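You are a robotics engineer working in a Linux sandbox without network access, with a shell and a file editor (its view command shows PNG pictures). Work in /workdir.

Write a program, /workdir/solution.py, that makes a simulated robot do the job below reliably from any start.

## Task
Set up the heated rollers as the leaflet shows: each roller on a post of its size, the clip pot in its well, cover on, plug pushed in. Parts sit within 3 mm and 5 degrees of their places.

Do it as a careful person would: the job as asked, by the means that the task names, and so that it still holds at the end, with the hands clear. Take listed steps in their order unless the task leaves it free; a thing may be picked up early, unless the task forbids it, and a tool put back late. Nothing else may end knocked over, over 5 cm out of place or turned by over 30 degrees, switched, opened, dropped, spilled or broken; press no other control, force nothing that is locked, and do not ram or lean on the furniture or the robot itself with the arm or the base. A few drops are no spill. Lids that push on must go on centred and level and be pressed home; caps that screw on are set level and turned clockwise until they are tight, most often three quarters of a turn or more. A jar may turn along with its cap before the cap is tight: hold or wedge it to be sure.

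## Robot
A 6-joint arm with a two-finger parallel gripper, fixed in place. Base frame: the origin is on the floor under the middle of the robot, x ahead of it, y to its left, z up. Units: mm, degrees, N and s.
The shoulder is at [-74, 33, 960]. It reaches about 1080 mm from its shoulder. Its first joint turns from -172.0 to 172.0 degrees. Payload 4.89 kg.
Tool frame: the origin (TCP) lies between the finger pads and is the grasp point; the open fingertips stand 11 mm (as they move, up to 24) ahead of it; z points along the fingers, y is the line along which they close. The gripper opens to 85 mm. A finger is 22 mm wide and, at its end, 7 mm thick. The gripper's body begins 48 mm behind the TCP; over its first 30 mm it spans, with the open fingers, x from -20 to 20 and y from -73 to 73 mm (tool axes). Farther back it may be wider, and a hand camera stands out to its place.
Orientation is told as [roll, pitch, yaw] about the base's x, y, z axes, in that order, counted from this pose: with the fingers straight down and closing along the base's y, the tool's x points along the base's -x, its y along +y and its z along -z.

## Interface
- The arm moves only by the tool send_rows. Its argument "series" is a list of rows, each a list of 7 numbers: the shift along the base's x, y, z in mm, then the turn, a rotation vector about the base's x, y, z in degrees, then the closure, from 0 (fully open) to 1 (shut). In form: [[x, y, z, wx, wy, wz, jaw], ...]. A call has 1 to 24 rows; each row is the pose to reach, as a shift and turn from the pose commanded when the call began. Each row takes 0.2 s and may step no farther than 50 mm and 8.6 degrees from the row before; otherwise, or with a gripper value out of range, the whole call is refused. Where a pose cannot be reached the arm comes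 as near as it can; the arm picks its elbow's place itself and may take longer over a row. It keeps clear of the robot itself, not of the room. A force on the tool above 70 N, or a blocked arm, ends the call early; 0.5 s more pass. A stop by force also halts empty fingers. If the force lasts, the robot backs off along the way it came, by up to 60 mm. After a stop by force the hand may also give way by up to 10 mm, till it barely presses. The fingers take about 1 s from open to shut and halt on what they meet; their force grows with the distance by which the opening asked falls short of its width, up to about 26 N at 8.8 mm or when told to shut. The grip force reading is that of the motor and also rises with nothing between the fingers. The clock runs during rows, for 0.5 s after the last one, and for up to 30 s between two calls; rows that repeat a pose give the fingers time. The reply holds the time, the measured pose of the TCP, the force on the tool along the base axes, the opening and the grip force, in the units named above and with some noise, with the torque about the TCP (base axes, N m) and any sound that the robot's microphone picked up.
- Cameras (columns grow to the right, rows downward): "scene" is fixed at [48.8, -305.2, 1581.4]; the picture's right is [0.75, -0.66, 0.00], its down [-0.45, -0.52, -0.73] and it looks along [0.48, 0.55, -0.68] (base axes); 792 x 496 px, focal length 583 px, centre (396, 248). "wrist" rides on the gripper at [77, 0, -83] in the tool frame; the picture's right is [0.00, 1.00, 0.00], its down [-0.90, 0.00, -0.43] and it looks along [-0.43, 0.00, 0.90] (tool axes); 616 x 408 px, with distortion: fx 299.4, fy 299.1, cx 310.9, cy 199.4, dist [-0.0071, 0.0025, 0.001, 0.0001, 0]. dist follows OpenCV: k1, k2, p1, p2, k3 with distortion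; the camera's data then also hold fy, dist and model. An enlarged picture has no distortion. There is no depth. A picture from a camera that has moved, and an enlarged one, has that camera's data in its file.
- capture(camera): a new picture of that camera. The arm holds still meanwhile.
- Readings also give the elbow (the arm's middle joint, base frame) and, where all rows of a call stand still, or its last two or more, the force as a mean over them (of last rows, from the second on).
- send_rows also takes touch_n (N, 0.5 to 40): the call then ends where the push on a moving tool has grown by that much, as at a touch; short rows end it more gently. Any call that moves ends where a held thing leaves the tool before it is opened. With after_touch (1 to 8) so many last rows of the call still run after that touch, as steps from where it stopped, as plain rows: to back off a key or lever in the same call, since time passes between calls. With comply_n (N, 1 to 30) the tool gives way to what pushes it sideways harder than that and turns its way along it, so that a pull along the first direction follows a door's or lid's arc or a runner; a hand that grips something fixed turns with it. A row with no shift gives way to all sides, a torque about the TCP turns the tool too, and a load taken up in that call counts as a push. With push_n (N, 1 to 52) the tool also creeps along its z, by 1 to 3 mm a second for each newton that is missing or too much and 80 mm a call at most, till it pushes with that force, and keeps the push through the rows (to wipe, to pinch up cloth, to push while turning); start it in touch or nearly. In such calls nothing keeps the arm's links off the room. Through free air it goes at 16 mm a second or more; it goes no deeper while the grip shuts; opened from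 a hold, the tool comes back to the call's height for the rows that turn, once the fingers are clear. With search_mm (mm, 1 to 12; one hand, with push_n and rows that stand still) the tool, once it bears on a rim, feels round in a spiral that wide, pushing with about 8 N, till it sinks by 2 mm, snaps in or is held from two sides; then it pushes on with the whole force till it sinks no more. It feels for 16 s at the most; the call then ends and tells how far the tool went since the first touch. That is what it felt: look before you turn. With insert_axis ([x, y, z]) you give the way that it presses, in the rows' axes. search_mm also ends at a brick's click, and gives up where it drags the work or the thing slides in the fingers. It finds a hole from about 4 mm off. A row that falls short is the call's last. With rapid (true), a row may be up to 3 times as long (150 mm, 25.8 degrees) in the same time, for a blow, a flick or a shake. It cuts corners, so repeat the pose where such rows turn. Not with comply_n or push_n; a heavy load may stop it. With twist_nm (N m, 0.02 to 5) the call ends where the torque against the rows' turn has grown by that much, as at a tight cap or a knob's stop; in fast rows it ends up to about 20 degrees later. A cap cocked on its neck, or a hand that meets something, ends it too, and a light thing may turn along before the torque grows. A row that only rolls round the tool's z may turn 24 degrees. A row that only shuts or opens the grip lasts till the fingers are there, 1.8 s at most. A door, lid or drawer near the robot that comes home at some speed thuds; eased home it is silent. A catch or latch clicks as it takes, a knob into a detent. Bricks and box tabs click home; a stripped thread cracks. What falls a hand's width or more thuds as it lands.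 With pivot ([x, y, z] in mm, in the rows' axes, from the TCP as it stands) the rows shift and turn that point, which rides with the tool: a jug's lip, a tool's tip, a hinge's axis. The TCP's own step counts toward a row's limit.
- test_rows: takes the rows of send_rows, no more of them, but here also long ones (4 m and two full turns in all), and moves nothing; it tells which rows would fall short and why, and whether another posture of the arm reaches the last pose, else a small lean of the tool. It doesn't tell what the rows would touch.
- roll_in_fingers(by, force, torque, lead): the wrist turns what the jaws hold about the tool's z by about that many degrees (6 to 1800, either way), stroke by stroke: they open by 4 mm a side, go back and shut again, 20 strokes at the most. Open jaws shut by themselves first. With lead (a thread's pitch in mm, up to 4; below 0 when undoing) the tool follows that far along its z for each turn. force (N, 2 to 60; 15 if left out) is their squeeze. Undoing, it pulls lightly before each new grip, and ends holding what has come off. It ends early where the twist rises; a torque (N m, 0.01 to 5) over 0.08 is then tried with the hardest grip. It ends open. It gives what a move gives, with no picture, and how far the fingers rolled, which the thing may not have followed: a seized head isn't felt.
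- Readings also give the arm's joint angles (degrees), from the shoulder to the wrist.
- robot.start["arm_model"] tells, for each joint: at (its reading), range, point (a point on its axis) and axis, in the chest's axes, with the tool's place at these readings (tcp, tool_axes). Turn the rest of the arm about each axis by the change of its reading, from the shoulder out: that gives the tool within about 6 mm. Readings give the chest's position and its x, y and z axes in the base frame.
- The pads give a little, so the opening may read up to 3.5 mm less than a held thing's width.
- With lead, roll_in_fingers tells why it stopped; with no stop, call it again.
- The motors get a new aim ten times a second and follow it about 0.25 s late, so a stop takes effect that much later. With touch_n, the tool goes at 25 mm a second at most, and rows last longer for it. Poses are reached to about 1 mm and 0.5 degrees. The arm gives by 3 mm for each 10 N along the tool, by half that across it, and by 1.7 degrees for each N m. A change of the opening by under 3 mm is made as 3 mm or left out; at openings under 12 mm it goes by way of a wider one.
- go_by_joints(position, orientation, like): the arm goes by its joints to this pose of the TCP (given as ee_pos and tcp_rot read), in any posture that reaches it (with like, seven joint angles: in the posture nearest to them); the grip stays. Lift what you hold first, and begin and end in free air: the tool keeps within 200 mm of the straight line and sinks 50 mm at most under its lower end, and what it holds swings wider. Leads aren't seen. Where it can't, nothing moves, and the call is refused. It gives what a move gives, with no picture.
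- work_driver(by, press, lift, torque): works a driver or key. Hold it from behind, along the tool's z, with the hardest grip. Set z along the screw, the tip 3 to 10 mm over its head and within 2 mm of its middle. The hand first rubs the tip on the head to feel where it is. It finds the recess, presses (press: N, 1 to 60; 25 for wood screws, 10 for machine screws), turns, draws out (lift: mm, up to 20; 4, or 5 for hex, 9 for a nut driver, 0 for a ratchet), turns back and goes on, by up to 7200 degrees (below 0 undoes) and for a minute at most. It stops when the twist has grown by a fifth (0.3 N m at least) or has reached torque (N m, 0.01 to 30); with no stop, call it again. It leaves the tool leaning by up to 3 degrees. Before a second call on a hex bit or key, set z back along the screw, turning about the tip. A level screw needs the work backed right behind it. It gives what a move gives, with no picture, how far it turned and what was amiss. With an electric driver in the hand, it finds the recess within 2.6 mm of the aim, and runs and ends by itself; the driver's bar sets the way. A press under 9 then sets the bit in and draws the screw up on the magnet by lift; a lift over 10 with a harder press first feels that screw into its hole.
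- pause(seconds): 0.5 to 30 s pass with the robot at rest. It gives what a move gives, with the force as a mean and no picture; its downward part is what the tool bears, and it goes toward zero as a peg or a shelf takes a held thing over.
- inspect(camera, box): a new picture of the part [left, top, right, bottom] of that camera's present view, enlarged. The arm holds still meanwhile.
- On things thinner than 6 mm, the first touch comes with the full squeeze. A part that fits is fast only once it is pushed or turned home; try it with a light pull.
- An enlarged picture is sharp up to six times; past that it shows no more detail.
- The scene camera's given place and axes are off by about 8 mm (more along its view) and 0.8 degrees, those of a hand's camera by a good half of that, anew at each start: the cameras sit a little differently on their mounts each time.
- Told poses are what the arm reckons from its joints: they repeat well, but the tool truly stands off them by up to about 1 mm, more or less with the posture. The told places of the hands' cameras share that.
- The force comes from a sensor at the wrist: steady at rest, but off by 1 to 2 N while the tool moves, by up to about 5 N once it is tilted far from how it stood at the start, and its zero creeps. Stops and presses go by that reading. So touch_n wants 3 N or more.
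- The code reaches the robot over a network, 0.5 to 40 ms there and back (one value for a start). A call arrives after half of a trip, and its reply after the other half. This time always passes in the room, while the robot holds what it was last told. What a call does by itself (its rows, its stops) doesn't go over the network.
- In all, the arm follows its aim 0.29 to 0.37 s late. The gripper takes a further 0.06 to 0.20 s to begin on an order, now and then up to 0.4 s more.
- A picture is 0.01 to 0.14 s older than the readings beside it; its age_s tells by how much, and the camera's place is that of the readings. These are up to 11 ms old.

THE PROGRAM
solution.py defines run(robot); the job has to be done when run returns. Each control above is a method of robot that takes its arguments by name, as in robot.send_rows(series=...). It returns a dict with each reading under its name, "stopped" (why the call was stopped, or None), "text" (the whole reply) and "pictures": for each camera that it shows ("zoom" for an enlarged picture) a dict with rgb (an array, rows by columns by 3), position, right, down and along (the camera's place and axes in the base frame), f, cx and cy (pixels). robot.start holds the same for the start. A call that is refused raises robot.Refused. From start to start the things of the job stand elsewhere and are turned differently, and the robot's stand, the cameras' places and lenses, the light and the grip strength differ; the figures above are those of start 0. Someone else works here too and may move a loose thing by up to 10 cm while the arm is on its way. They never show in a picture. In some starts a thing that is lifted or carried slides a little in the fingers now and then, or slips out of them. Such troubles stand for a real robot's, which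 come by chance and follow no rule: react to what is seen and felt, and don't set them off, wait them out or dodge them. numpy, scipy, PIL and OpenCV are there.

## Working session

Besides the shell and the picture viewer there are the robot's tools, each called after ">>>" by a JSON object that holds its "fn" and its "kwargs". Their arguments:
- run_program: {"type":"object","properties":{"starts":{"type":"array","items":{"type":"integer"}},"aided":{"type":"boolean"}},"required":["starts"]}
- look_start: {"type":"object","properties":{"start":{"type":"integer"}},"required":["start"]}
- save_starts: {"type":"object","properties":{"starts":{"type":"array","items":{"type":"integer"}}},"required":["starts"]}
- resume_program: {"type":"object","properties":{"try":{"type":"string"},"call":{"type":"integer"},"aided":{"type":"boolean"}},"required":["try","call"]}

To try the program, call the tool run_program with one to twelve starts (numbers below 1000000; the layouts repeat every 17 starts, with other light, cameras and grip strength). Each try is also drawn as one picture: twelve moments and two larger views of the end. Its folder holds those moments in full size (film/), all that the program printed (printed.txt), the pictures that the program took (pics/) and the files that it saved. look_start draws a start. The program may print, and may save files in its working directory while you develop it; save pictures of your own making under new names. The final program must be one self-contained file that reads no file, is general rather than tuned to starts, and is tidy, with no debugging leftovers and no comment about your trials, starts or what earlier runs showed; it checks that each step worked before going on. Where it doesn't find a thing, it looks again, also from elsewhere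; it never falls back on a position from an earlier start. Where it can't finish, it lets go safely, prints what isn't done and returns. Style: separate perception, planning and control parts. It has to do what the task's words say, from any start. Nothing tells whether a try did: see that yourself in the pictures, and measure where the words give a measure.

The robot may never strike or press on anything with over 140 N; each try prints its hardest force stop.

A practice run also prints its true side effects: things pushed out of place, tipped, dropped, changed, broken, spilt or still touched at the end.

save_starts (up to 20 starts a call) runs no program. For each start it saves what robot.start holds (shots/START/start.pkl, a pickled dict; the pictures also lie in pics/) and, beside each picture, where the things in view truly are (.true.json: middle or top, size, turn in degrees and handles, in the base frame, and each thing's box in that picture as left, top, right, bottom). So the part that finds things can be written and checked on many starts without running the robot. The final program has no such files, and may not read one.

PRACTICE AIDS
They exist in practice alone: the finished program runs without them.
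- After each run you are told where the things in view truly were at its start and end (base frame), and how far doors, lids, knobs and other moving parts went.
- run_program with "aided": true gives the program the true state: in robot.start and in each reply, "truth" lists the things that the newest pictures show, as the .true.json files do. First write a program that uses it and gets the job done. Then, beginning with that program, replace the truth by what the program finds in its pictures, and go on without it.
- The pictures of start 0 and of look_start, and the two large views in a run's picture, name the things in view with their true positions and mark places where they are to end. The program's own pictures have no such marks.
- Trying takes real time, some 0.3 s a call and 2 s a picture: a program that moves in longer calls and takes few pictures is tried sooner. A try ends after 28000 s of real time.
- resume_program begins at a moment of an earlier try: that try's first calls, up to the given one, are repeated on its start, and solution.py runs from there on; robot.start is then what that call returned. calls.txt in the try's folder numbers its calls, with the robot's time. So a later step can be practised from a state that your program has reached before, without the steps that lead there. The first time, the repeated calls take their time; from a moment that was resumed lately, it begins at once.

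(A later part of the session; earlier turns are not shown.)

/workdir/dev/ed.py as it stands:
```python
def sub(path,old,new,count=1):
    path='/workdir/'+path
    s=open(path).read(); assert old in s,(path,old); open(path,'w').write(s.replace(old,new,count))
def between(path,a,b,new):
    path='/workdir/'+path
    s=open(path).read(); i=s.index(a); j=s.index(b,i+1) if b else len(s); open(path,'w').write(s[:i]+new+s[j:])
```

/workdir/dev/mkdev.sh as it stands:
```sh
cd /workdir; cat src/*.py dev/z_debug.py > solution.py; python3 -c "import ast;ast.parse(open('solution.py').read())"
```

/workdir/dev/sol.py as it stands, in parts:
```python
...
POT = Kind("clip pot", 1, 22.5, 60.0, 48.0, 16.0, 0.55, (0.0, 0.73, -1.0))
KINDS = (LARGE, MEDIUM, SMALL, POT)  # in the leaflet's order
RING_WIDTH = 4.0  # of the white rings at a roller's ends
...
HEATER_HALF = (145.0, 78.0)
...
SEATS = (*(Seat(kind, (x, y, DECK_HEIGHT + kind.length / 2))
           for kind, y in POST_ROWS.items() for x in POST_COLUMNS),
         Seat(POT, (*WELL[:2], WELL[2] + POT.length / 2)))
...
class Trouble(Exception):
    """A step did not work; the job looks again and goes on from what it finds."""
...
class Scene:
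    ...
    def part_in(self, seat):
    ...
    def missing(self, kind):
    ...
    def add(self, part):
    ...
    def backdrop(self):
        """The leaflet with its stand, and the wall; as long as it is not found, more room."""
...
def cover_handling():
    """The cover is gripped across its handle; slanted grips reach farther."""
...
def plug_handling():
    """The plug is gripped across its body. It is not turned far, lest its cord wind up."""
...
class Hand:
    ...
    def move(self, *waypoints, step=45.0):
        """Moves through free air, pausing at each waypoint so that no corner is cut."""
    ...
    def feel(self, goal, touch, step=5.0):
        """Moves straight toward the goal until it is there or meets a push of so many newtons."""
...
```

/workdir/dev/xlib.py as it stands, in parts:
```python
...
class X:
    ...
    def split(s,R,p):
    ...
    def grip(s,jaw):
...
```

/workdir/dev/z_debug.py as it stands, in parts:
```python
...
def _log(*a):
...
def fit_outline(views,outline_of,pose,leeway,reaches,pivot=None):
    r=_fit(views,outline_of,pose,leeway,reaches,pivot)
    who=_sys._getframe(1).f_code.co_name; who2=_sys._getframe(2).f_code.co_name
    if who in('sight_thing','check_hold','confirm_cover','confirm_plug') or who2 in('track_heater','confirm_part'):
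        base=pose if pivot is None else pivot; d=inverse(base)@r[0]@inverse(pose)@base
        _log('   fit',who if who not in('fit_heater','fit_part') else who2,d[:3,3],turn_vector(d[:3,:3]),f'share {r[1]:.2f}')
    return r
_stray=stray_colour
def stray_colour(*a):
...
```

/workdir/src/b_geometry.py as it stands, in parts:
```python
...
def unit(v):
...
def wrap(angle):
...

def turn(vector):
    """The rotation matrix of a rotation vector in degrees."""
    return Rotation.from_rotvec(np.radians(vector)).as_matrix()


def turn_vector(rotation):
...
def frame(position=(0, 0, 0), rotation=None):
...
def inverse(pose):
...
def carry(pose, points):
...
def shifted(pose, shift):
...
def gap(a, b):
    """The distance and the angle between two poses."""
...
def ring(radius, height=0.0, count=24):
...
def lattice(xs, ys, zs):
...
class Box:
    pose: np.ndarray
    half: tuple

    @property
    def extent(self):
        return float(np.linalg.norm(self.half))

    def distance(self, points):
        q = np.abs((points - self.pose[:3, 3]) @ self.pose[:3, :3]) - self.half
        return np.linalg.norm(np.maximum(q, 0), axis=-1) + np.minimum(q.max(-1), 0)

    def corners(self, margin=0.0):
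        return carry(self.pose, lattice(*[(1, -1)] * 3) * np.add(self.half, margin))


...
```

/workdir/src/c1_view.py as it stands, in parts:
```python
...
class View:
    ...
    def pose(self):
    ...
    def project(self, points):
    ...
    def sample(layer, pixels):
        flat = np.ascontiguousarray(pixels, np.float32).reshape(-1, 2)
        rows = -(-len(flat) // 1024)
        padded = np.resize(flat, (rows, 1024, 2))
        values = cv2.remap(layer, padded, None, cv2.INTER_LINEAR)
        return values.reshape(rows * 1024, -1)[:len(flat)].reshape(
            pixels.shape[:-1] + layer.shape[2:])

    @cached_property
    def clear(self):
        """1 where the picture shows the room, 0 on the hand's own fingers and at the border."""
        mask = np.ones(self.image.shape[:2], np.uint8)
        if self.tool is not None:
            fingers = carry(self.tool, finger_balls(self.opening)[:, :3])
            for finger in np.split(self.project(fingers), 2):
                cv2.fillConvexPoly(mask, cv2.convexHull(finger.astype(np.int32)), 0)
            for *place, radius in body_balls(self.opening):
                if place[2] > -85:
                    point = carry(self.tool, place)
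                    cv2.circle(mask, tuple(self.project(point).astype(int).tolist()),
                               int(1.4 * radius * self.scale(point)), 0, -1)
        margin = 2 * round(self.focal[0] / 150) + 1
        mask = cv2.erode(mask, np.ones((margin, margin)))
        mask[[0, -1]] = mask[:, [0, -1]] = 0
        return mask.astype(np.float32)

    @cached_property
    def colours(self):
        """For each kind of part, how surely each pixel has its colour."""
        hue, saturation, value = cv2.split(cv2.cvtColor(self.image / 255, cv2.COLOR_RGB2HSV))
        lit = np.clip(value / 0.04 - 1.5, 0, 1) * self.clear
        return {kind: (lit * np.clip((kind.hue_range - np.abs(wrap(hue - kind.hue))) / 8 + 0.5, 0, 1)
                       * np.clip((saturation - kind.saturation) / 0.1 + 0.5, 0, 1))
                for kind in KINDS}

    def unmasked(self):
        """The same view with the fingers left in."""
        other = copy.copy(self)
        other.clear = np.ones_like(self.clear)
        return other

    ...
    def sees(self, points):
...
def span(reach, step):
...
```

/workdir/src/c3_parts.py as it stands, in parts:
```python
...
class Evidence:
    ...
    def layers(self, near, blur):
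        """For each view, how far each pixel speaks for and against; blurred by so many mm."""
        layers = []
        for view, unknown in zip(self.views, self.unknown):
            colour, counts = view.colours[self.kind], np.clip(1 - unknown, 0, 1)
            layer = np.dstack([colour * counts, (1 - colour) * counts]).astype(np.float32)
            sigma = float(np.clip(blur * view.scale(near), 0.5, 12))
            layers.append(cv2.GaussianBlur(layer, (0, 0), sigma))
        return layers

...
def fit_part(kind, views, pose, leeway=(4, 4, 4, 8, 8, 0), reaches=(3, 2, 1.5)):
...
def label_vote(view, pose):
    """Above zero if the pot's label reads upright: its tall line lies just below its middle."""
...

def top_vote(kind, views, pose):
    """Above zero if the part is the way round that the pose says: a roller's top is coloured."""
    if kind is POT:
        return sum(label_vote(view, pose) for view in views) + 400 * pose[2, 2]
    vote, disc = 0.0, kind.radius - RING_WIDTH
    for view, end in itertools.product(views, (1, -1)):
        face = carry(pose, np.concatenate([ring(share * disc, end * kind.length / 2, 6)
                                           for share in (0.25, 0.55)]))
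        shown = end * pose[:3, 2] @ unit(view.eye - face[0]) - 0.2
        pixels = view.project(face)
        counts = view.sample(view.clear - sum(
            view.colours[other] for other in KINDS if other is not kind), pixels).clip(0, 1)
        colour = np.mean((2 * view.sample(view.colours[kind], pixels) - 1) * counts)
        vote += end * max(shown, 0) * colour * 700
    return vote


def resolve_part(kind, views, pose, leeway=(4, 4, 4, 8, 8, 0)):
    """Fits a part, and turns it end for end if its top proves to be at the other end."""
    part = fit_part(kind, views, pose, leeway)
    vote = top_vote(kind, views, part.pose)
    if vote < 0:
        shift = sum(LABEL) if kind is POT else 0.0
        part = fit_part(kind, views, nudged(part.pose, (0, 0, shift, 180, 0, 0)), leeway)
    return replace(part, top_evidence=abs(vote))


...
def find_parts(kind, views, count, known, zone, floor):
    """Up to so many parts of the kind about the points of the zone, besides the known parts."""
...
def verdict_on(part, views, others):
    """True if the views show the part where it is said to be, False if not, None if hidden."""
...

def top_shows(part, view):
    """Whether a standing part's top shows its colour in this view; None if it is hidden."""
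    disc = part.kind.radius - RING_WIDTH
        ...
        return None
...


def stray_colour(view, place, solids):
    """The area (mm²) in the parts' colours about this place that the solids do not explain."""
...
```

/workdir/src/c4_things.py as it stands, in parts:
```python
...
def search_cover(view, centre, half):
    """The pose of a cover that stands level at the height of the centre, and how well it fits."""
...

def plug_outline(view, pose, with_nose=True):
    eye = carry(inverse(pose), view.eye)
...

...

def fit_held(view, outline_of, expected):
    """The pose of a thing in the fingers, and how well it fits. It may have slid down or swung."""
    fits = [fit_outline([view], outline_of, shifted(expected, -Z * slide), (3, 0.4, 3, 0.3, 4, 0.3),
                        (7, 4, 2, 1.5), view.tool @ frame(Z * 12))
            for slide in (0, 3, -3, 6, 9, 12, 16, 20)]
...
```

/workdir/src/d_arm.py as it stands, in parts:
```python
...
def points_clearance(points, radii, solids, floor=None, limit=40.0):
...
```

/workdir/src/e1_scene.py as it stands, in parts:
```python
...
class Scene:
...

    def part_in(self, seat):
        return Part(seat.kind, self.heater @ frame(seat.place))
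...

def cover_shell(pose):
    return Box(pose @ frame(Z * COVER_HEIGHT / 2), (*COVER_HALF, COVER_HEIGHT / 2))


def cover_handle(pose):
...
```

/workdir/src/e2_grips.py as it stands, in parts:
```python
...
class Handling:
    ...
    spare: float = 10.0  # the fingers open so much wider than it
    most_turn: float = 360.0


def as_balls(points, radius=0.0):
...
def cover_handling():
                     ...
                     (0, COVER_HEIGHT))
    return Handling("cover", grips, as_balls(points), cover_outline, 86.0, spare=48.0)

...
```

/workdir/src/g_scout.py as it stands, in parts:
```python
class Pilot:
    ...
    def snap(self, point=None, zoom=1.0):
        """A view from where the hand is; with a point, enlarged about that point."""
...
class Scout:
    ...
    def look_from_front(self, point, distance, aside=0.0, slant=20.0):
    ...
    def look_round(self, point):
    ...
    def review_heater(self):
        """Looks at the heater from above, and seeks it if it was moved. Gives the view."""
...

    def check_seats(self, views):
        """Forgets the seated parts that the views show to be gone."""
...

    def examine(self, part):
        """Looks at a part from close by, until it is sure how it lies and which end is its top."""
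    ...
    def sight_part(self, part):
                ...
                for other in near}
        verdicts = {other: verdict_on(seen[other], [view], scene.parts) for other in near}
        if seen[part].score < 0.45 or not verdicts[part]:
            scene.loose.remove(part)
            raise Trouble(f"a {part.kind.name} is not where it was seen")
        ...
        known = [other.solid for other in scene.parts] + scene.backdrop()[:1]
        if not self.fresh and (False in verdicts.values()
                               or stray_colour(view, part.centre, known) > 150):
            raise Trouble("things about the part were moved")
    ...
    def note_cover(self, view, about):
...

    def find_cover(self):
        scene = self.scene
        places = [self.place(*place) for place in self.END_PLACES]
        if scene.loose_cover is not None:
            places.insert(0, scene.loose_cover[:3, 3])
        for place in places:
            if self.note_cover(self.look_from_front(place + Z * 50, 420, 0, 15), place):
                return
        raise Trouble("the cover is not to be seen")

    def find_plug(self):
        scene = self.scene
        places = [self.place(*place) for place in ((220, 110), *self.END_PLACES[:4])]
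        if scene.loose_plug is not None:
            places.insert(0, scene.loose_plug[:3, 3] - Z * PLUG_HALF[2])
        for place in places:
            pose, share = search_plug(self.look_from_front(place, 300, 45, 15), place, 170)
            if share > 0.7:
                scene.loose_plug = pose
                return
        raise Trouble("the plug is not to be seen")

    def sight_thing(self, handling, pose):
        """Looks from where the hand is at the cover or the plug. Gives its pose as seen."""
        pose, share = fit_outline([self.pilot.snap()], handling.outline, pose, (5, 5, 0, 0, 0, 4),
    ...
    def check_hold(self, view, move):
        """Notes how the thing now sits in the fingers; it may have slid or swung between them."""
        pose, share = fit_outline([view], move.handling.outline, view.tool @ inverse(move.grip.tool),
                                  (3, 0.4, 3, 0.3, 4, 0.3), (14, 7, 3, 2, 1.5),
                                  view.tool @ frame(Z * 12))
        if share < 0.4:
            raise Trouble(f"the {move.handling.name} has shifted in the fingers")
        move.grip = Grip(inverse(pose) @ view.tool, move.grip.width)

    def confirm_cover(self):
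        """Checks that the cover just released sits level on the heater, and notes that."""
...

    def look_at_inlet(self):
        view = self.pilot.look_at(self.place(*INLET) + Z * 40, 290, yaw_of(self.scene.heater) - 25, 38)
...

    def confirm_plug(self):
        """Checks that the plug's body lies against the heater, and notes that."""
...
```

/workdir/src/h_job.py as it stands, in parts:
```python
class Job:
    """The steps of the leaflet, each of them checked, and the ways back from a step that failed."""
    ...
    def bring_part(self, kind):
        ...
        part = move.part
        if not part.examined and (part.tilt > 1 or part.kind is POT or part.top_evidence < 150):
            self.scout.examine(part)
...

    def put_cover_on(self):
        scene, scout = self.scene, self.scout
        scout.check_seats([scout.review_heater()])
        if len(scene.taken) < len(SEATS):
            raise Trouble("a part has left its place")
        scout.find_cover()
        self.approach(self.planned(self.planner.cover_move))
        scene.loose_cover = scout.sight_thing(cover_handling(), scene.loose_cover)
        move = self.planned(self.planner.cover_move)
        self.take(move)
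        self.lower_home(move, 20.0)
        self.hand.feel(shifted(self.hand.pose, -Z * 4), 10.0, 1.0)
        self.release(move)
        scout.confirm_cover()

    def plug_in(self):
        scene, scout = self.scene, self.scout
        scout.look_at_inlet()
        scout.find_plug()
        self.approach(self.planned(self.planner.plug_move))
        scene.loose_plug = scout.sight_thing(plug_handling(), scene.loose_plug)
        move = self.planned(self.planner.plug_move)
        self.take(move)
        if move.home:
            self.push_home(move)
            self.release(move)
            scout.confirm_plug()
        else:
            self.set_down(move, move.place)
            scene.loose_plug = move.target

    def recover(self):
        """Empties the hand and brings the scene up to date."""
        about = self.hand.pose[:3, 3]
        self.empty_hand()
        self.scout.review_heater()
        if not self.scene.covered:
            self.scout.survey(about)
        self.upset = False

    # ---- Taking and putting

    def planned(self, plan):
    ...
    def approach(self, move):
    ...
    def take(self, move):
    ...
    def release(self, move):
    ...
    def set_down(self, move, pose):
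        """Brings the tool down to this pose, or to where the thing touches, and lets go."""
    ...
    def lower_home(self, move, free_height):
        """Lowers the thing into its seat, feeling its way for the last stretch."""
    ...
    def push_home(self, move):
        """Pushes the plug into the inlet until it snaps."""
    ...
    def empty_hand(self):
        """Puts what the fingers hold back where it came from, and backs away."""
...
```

View /workdir/pics/a.png

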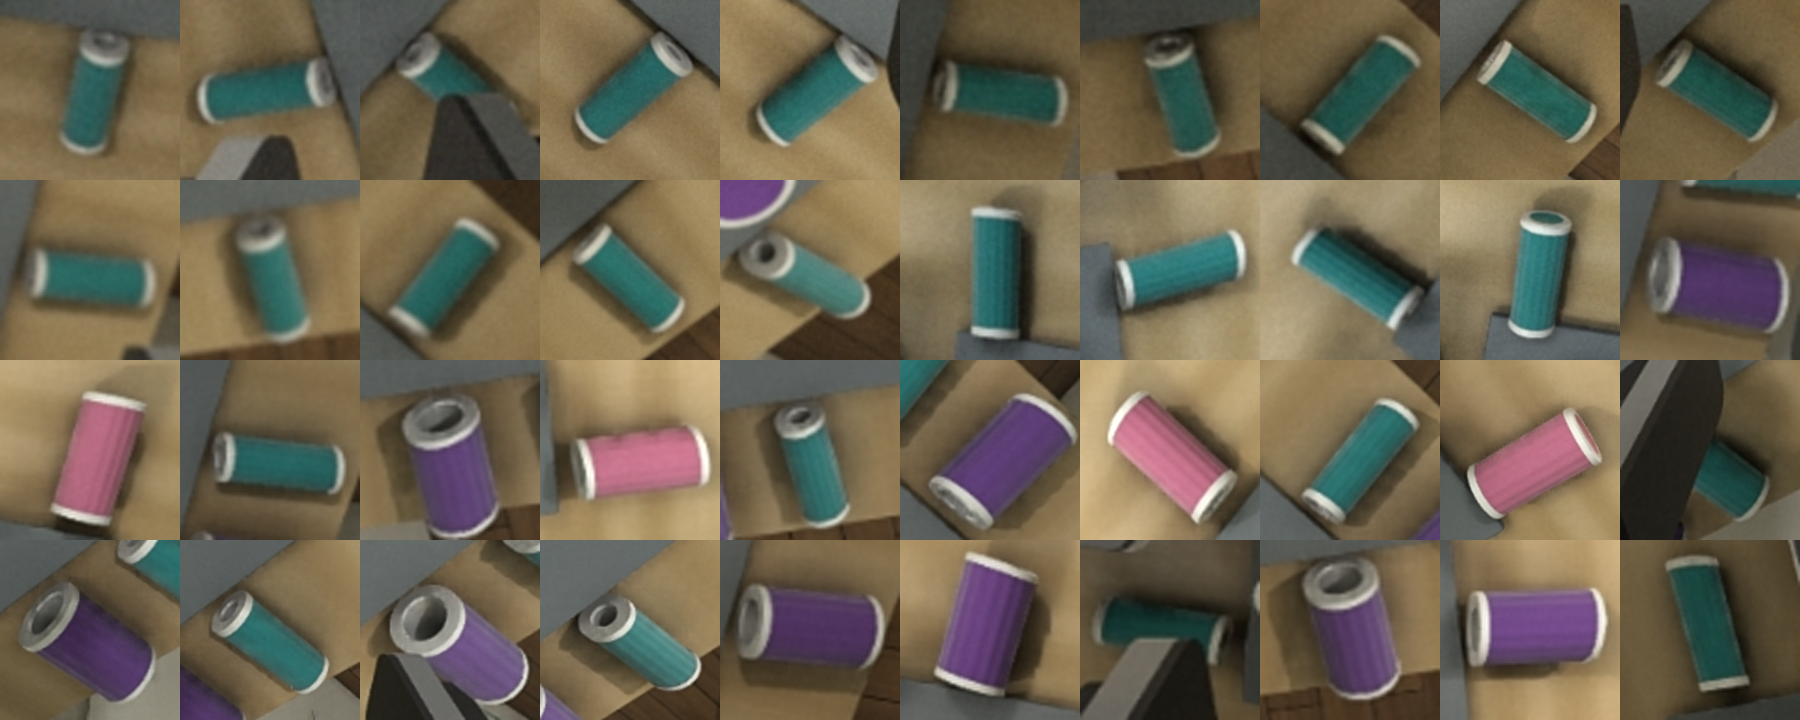

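```bash
cd /workdir && cat > dev/p1.py <<'EOF'
from ed import *
between('src/c1_view.py','''    @cached_property
    def colours(self):''','    def unmasked(self):','''    @cached_property
    def hsv(self):
        return cv2.split(cv2.cvtColor(self.image / 255, cv2.COLOR_RGB2HSV))

    def with_hue(self, kind):
        return ramp(np.abs(wrap(self.hsv[0] - kind.hue)), kind.hue_range + 4, kind.hue_range - 4)

    @cached_property
    def colours(self):
        """For each kind of part, how surely each pixel has its colour."""
        _, saturation, value = self.hsv
        lit = ramp(value, 0.06, 0.1) * self.clear
        return {kind: lit * self.with_hue(kind) * ramp(saturation - kind.saturation, -0.05, 0.05)
                for kind in KINDS}

    def glare(self, kind):
        """How surely each pixel is so bright that it may have lost this kind's colour."""
        _, saturation, value = self.hsv
        return ramp(value, 0.82, 0.92) * np.maximum(self.with_hue(kind), ramp(saturation, 0.15, 0.1))

''')
sub('src/b_geometry.py','''def turn(vector):''','''def ramp(value, nought, one):
    return np.clip((value - nought) / (one - nought), 0, 1)


def turn(vector):''')
sub('src/c3_parts.py','''            layer = np.dstack([colour * counts, (1 - colour) * counts]).astype(np.float32)
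''','''            bare = (1 - colour) * (1 - view.glare(self.kind))
            layer = np.dstack([colour * counts, bare * counts]).astype(np.float32)
''')
between('src/c3_parts.py','def top_vote(','def resolve_part(','''def top_vote(kind, views, pose):
    """Above zero if the part is the way round that the pose says.

    A roller's top is coloured, or in a glare as bright as its rim; its bottom has a dark hole.
    """
    if kind is POT:
        return sum(label_vote(view, pose) for view in views) + 400 * pose[2, 2]
    vote, disc = 0.0, kind.radius - RING_WIDTH
    for view, end in itertools.product(views, (1, -1)):
        height = end * kind.length / 2
        face = carry(pose, np.concatenate([ring(share * disc, height, 6) for share in (0.25, 0.55)]))
        shown = end * pose[:3, 2] @ unit(view.eye - face[0]) - 0.2
        pixels = view.project(face)
        counts = view.sample(view.clear - sum(
            view.colours[other] for other in KINDS if other is not kind), pixels).clip(0, 1)
        rim = view.sample(view.hsv[2], view.project(carry(pose, ring(disc + 2, height, 12))))
        bright = ramp(view.sample(view.hsv[2], pixels) / (np.median(rim) + 0.01), 0.8, 0.95)
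        like_top = np.maximum(view.sample(view.colours[kind], pixels), 0.7 * bright)
        vote += end * max(shown, 0) * np.mean((2 * like_top - 1) * counts) * 700
    return vote


''')
between('src/c3_parts.py','def top_shows(','def stray_colour(','''def is_gone(part, view):
    """Whether a view from above shows neither the colour nor the outline of a standing part."""
    points = carry(part.pose, np.concatenate([
        ring(share * part.kind.radius, part.kind.length / 2, 8) for share in (0.25, 0.5)]))
    if not view.sees(points).all():
        return False
    colour = view.sample(view.colours[part.kind], view.project(points)).mean()
    return colour < 0.2 and fit_part(part.kind, [view], part.pose, (1, 1, 1, 1, 1, 0)).score < 0.35


''')
sub('src/c4_things.py','''def fit_held(view, outline_of, expected):
    """The pose of a thing in the fingers, and how well it fits. It may have slid down or swung."""
    fits = [fit_outline([view], outline_of, shifted(expected, -Z * slide), (3, 0.4, 3, 0.3, 4, 0.3),
                        (7, 4, 2, 1.5), view.tool @ frame(Z * 12))''','''def fit_held(view, outline_of, expected, swing):
    """The pose of a thing in the fingers, and how well it fits. It may have slid down or swung."""
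    fits = [fit_outline([view], outline_of, shifted(expected, -Z * slide),
                        (3, 0.4, 3, 0.07 * swing, swing, 0.3), (7, 4, 2, 1.5),
                        view.tool @ frame(Z * 12))''')
sub('src/e2_grips.py','''    most_turn: float = 360.0
''','''    most_turn: float = 360.0
    swing: float = 4.0  # how far it is apt to turn between the fingers
''')
sub('src/e2_grips.py','cover_outline, 86.0, spare=48.0)','cover_outline, 86.0, spare=48.0, swing=0.0)')
between('src/g_scout.py','    def check_seats(','    def examine(','''    def check_seats(self):
        """Forgets the seated parts that two views from above show to be gone."""
        scene, view = self.scene, self.review_heater()
        gone = [seat for seat in scene.taken if is_gone(scene.part_in(seat), view)]
        if gone:
            view = self.look_from_front(self.place(*gone[0].place), 280, 60, 10)
            scene.taken = [seat for seat in scene.taken
                           if seat not in gone or not is_gone(scene.part_in(seat), view)]

    def survey(self, about=None, first_views=None):
        """Checks the loose parts, beginning about this point, and looks on until none is missing."""
        scene = self.scene
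        places = [self.place(*place) for place in self.PART_PLACES]
        if about is not None:
            places.insert(0, about * (1, 1, 0) + Z * scene.table)
        for place in places:
            views, first_views = first_views or self.look_round(place + Z * 35), None
            scene.loose = [part for part in scene.loose if np.linalg.norm(part.centre - place) > 240
                           or verdict_on(part, views, scene.parts) is not False]
            zone = place + lattice(span(320, 8), span(320, 8), (16, 38, 62, 90, 120))
            zone = zone[points_clearance(zone[:, None], np.zeros(1), scene.backdrop()) > 0]
            for kind in filter(scene.missing, KINDS):
                for part in find_parts(kind, views, scene.missing(kind), scene.parts, zone,
                                       scene.table):
                    scene.add(part)
            if not any(map(scene.missing, KINDS)):
                break
        self.fresh = True

''')
sub('src/g_scout.py','''        if seen[part].score < 0.45 or not verdicts[part]:''','''        if seen[part].score < (0.42 if verdicts[part] else 0.6):''')
sub('src/g_scout.py','''        verdicts = {other: verdict_on(seen[other], [view], scene.parts) for other in near}
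''','''        verdicts = {other: verdict_on(seen[other], [view], scene.parts) for other in near}
        gone = [other for other in near if verdicts[other] is False and seen[other].score < 0.6]
''')
sub('src/g_scout.py','''        if not self.fresh and (False in verdicts.values()
                               or stray_colour(view, part.centre, known) > 150):''','''        if not self.fresh and (gone or stray_colour(view, part.centre, known) > 150):''')
between('src/g_scout.py','''        pose, share = fit_outline([view], move.handling.outline, view.tool''','''        if share < 0.4:
            raise Trouble(f"the {move''','''        pose, share = fit_held(view, move.handling.outline, view.tool @ inverse(move.grip.tool),
                               move.handling.swing)
''')
sub('src/g_scout.py','''        if share < 0.4:
            raise Trouble(f"the {move''','''        if share < 0.35:
            raise Trouble(f"the {move''')
sub('src/h_job.py','''        if not part.examined and (part.tilt > 1 or part.kind is POT or part.top_evidence < 150):''','''        if not (part.examined or part.plainly_standing):''')
sub('src/b_geometry.py','''    @property
    def solid(self):''','''    @property
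    def plainly_standing(self):
        return self.tilt < 1 and self.score > 0.5 and self.top_evidence > 150

    @property
    def solid(self):''')
sub('src/h_job.py','''        scout.check_seats([scout.review_heater()])
''','''        scout.check_seats()
''')
sub('dev/z_debug.py',"if who in('sight_thing','check_hold',","if who in('sight_thing',")
sub('dev/z_debug.py','_stray=stray_colour','''_held=fit_held
def fit_held(v,o,e,sw):
    p,sh=_held(v,o,e,sw); piv=v.tool@frame(Z*12); d=inverse(piv)@p@inverse(e)@piv
    _log('   fit held',d[:3,3],turn_vector(d[:3,:3]),f'share {sh:.2f}'); return p,sh
Job.MOST_TROUBLES=6
_stray=stray_colour''')
EOF
cd dev && python3 p1.py && cat t_parts.py && cat ../src/d_arm.py | sed -n 1,100p
```

```text
from common import *
import sys,sol
C=pickle.load(open('cal.pkl','rb'))
KN={'large':LARGE,'mediu':MEDIUM,'small':SMALL,'clip ':POT}
sel=[int(a) for a in sys.argv[1:]]; sol.DEBUG=bool(sel)
for p in DS:
    if sel and num(p) not in sel: continue
    D=load(p); m=Mount(); m.error=C[p][1]; H=C[p][0]; t0=time.time()
    sh=[s for s in D['shots'] if s['tag'] in('s0','s1','s2')]; vs=[mk(s,m) for s in sh]
    T={tuple(t['centre']):t for s in sh for t in s['truth'] if t['name'][:5] in KN}
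    zone=carry(H,lattice(range(-600,150,8),range(-320,320,8),(16,38,62,90,120)))
    parts=[]
    for k in KINDS: parts+=find_parts(k,vs,k.count,parts,zone,H[2,3])
    errs=[];odd=[]
    for q in parts:
        t=min(T.values(),key=lambda t:np.linalg.norm(q.centre-t['centre'])); e=q.centre-t['centre']; errs.append([*e,q.tilt if t['tilt']==0 else 0,q.score])
        if t['tilt'] or np.linalg.norm(e)>4 or q.tilt>4 or KN[t['name'][:5]] is not q.kind: odd.append((q.kind.name[:5],e.round(1).tolist(),round(q.tilt),t['tilt'],round(float(q.score),2),round(q.top_evidence)))
    errs=np.array(errs)
    print(num(p),len(parts),round(time.time()-t0,1),np.median(errs,0),errs[:,4].min().round(2),odd)
    if sel:
        ims=[]
        for v in vs:
            im=cv2.resize(u8(v),None,fx=1.5,fy=1.5,interpolation=cv2.INTER_CUBIC)
            for q in parts: dots(im,v.project(carry(q.pose,part_outline(q.kind,v,q.pose).points))*1.5+.25,r=8)
            ims.append(im)
        v=vs[0]; ims.append(cv2.resize((255*np.dstack([v.colours[MEDIUM]+v.colours[POT],v.colours[SMALL]+v.colours[POT],v.colours[LARGE]]).clip(0,1)).astype(np.uint8),None,fx=1.5,fy=1.5))
        sheet(ims,2)


# ======================================================================================
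# Planning
# ======================================================================================

class Kinematics:
    """Closed-form joint angles of the arm, elbow up, for many tool poses at once."""

    LINK_RADIUS = 54.0

    def __init__(self, start):
        model = start["arm_model"]
        points = np.array(model["point"], float)
        side = np.array(model["axis"][1], float)
        flat = points - np.outer((points - points[0]) @ side, side)
        self.origin = np.array(start["chest position"], float) + points[0]
        self.upper_arm = np.linalg.norm(flat[3] - flat[1])
        self.forearm = np.linalg.norm(flat[4] - flat[3])
        self.offset = (points[5] - points[0]) @ side
        tool_z = np.array(model["tool_axes"], float)[2]
        from_wrist = np.array(model["tcp"], float) - points[5]
        self.hand = from_wrist @ tool_z
        self.wrist = np.linalg.norm(from_wrist - self.hand * tool_z)

    def solve(self, poses):
        """Joint angles (n x 6), the margin to the nearest limit, and balls that fill the links."""
        x, z = poses[:, :3, 0], poses[:, :3, 2]
        centre = poses[:, :3, 3] - self.hand * z - self.origin
        radius = np.maximum(np.hypot(centre[:, 0], centre[:, 1]), self.offset + 1)
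        swing = np.arctan2(centre[:, 1], centre[:, 0]) - np.arcsin(self.offset / radius)
        out = np.stack([np.cos(swing), np.sin(swing), 0 * swing], 1)
        side = np.cross(Z, out)
        link = unit(np.cross(z, side))
        knee = centre - self.wrist * link - self.offset * side
        ahead, up = (knee * out).sum(1), knee[:, 2]
        a, b = self.upper_arm, self.forearm
        elbow = np.arccos(np.clip((ahead ** 2 + up ** 2 - a * a - b * b) / (2 * a * b), -1, 1))
        shoulder = np.arctan2(ahead, up) - np.arctan2(b * np.sin(elbow), a + b * np.cos(elbow))
        link_angle = np.arctan2(link[:, 2], (link * out).sum(1))
        joints = np.degrees(np.stack([
            swing, shoulder, elbow, shoulder + elbow + link_angle,
            np.arccos(np.clip((z * side).sum(1), -1, 1)),
            np.arctan2((np.cross(x, link) * z).sum(1), -(link * x).sum(1))], 1))
        low = np.array([-165, -60, 12, 15, 25, -170])
        high = np.array([165, 105, 150, 215, 155, 170])
        margin = np.minimum(joints - low, high - joints).min(1)
        bend = a * (np.sin(shoulder)[:, None] * out + np.cos(shoulder)[:, None] * Z)
        balls = [bend + (knee - bend) * t + 7 * side for t in (0, 0.2, 0.4, 0.6, 0.8, 1)]
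        balls += [knee - 25 * side, knee + 70 * side, knee + self.offset * side,
                  knee + self.offset * side - 25 * link, centre - 45 * link, centre,
                  centre - 25 * z, centre + 50 * z]
        return joints, margin, np.stack(balls, 1) + self.origin

    def between(self, start, goal, step=15.0, swing=6.0):
        """Poses from start (left out) to goal, turning the way round that the wrist allows."""
        joints = self.solve(np.stack([start, goal]))[0]
        leans = [turn_onto(-Z, pose[:3, 2]) for pose in (start, goal)]
        yaws = [yaw_of(lean.T @ pose[:3, :3] @ POINTING_DOWN)
                for lean, pose in zip(leans, (start, goal))]
        expected = np.diff(joints[:, 0] - joints[:, 5])[0]
        spin = expected + wrap(yaws[1] - yaws[0] - expected)
        lean, other = (turn_vector(lean) @ turn(Z * yaw) for lean, yaw in zip(leans, yaws))
        shift = goal[:3, 3] - start[:3, 3]
        count = max(1, math.ceil(np.linalg.norm(shift) / step),
                    math.ceil((abs(spin) + np.linalg.norm(other - lean)) / swing))
        t = np.arange(1, count + 1)[:, None] / count
        poses = np.tile(np.eye(4), (count, 1, 1))
        poses[:, :3, 3] = start[:3, 3] + t * shift
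        poses[:, :3, :3] = (turn((yaws[0] + t * spin) * Z) @ turn(lean + t * (other - lean))
                            @ POINTING_DOWN)
        return poses


def clearance(poses, balls, solids, floor=None, limit=40.0):
    """For each pose, the least distance (up to limit) from its balls to the solids and floor."""
    points = balls[:, :3] @ poses[:, :3, :3].transpose(0, 2, 1) + poses[:, None, :3, 3]
    return points_clearance(points, balls[:, 3], solids, floor, limit)


def points_clearance(points, radii, solids, floor=None, limit=40.0):
    room = np.full(points.shape[:2], limit)
    radii = np.broadcast_to(radii, room.shape)
    if floor is not None:
        room = np.minimum(room, points[..., 2] - radii - floor)
    low, high = points.min(0), points.max(0)
    for solid in solids:
        centre = solid.pose[:3, 3]
        apart = np.linalg.norm(np.clip(centre, low, high) - centre, axis=1)
        near = np.flatnonzero(apart - radii[0] < solid.extent + limit)
        if len(near):
            room[:, near] = np.minimum(room[:, near],
                                       solid.distance(points[:, near]) - radii[:, near])
    return room.min(1)
```

```bash
cd /workdir && cat > dev/p2.py <<'EOF'
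from ed import *
sub('src/c4_things.py','''def plug_outline(''','''def search_tilted_cover(views, centre):
    """The pose of a cover that may rest on other things, and how well it fits."""
    fits = []
    for height in (0, 25, 50, 75, 100):
        pose, _ = search_cover(views[0], centre + Z * height, 200)
        fits.append(fit_outline(views, cover_outline, pose, (15, 15, 15, 8, 8, 6),
                                (20, 12, 8, 5, 3, 2, 1.5), cover_handle(pose).pose))
    return max(fits, key=lambda fit: fit[1])


def plug_outline(''')
s=open('/workdir/src/e1_scene.py').read(); i=s.index('\n\ndef cover_shell('); tail=s[i:]; open('/workdir/src/e1_scene.py','w').write(s[:i])
open('/workdir/src/b_geometry.py','a').write(tail)
between('src/g_scout.py','    def find_cover(self):','    def find_plug(','''    def find_cover(self):
        """Looks for the cover on the table; if it was lost from sight, on the heater first."""
        scene = self.scene
        places = [self.place(*place) for place in self.END_PLACES]
        if scene.loose_cover is None:
            if self.cover_is_on([self.review_heater()]):
                return
            places.insert(0, self.place(0, 0))
        else:
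            places.insert(0, scene.loose_cover[:3, 3] * (1, 1, 0) + Z * scene.table)
        for place in places:
            views = [self.look_from_front(place + Z * 50, 420, 0, 15)]
            if self.note_cover(views[0], place) and not scene.cover_over_heater:
                return
            views += [self.look_from_front(place + Z * 100, 380, aside) for aside in (70, -60)]
            if self.cover_is_on(views):
                return
            pose, share = search_tilted_cover(views, place)
            if share > 0.4:
                scene.loose_cover = pose
                return
        raise Trouble("the cover is not to be seen")

''')
between('src/g_scout.py','    def confirm_cover(self):','    def look_at_inlet(','''    def cover_is_on(self, views):
        """Whether the views show the cover level in its seat. Notes that."""
        scene = self.scene
        pose, share = fit_outline(views, cover_outline, scene.cover_seat, (2, 2, 3, 1, 2, 1),
                                  (6, 3, 2))
        distance, angle = gap(pose, scene.cover_seat)
        scene.covered = bool(share > 0.4 and distance < 3 and angle < 1.5)
        return scene.covered

''')
between('src/g_scout.py','    def confirm_plug(self):',None,'''    def plug_is_in(self):
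        """Whether the plug's body is seen to lie against the heater. Notes that."""
        scene, view = self.scene, self.look_at_inlet()
        pose, share = fit_outline([view], partial(plug_outline, with_nose=False), scene.plug_seat,
                                  (4, 2, 0.3, 0, 0, 3), (6, 3, 1.5))
        scene.plugged = bool(share > 0.4 and gap(pose, scene.plug_seat)[0] < 3)
        return scene.plugged
''')
sub('src/e1_scene.py','''    def part_in(self, seat):''','''    @property
    def cover_over_heater(self):
        return self.loose_cover is not None and Box(self.heater, (*HEATER_HALF, 300)).distance(
            self.loose_cover[:3, 3]) < 60

    @property
    def filled(self):
        return len(self.taken) == len(SEATS)

    def part_in(self, seat):''')
between('src/h_job.py','    def put_cover_on(self):','    # ---- Taking and putting','''    def put_cover_on(self):
        scene, scout = self.scene, self.scout
        scout.find_cover()
        if scene.covered:
            return
        if not scene.cover_over_heater:
            scout.check_seats()
        if not scene.filled:
            raise Trouble("a part has left its place")
        self.approach(self.planned(self.planner.cover_move))
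        scene.loose_cover = scout.sight_thing(cover_handling(), scene.loose_cover)
        move = self.planned(self.planner.cover_move)
        self.take(move)
        self.lower_home(move, 20.0)
        self.hand.feel(shifted(self.hand.pose, -Z * 4), 10.0, 1.0)
        self.release(move)
        if not scout.cover_is_on([self.pilot.snap()]):
            raise Trouble("the cover does not sit in its place")

    def plug_in(self):
        scene, scout = self.scene, self.scout
        if scout.plug_is_in():
            return
        scout.find_plug()
        self.approach(self.planned(self.planner.plug_move))
        scene.loose_plug = scout.sight_thing(plug_handling(), scene.loose_plug)
        move = self.planned(self.planner.plug_move)
        self.take(move)
        if move.home:
            self.push_home(move)
            self.release(move)
        else:
            self.set_down(move, move.place)
            scene.loose_plug = move.target

    def recover(self):
        """Empties the hand and, while there are parts to seat, brings them up to date."""
        about = self.hand.pose[:3, 3]
        self.empty_hand()
        if not self.scene.filled:
            self.scout.check_seats()
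            self.scout.survey(about)
        self.upset = False

''')
sub('dev/z_debug.py',"'confirm_cover','confirm_plug')","'cover_is_on','plug_is_in')")
EOF
cd dev && python3 p2.py && python3 t_parts.py 2>&1 | cut -c1-250; cd .. && bash dev/mkdev.sh
```

```text
34 13 2.4 [-0.03 -0.08  0.71  0.87  0.71] 0.55 [('small', [-0.1, -0.1, 1.2], 91, 90, 0.81, 355)]
35 13 1.8 [-0.37 -0.4   0.68  0.8   0.68] 0.63 []
36 13 1.9 [-1.31 -0.03  1.68  0.8   0.69] 0.64 [('mediu', [-1.3, 0.1, 2.4], 24, 23, 0.78, 1078)]
37 13 2.0 [ 0.05 -0.24  1.13  0.59  0.71] 0.64 [('small', [0.5, -1.1, 0.5], 17, 18, 0.74, 1247)]
21 13 1.9 [-0.25  0.69  0.91  0.46  0.71] 0.61 [('clip ', [1.2, 1.1, -0.3], 52, 49, 0.61, 792)]
39 13 2.0 [ 0.45 -0.71  0.38  1.04  0.67] 0.61 [('clip ', [2.7, 0.2, -3.2], 1, 0, 0.65, 625)]
40 13 1.9 [-1.17 -0.49  1.08  0.98  0.68] 0.63 [('clip ', [-0.5, -0.6, 0.6], 14, 15, 0.66, 624)]
41 13 2.2 [ 0.73 -1.02  0.32  0.7   0.76] 0.72 [('mediu', [0.7, -1.2, 0.8], 22, 22, 0.74, 1163), ('small', [0.8, -0.6, 0.6], 20, 20, 0.8, 905)]
42 13 3.6 [-1.12 -0.15  1.42  1.16  0.61] 0.55 [('clip ', [-1.0, -0.5, 1.1], 89, 89, 0.69, 155)]
43 13 2.2 [-0.14 -0.11  0.65  0.86  0.7 ] 0.61 [('small', [0.6, 0.1, 0.3], 91, 90, 0.85, 127)]
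44 13 1.9 [-0.36 -0.56  0.81  0.56  0.72] 0.66 [('clip ', [1.3, -1.2, -0.8], 14, 14, 0.67, 640)]
45 13 4.1 [-1.88  0.75  2.4   1.22  0.57] 0.46 [('mediu', [-2.7, 2.6, 2.0], 4, 0, 0.54, 1432), ('mediu', [-2.2, 2.5, 2.7], 3, 0, 0.59, 1511), ('small', [-1.9, 0.2, 2.4], 91, 90, 0.71, 180)]
29 13 2.1 [-0.64  0.85 -0.02  0.92  0.7 ] 0.66 [('mediu', [0.2, 1.3, -0.2], 22, 21, 0.74, 1061), ('small', [-0.6, 0.5, -0.3], 91, 90, 0.74, 0)]
31 13 2.7 [ 0.62 -1.05  1.91  0.48  0.71] 0.61 [('large', [0.9, -1.2, 2.0], 91, 90, 0.85, 151), ('mediu', [1.0, -0.2, 1.2], 91, 90, 0.89, 12), ('mediu', [0.6, -0.5, 1.4], 23, 23, 0.8, 916), ('small', [0.9, -0.9, 1.8], 91, 90, 0.88, 126)]
50 13 2.3 [-1.09 -0.81  0.42  0.55  0.72] 0.62 [('large', [-0.9, -0.7, 1.1], 90, 90, 0.8, 10), ('large', [-0.9, -1.5, 0.6], 91, 90, 0.84, 312), ('small', [-1.4, -0.3, 1.4], 91, 90, 0.79, 180)]
```

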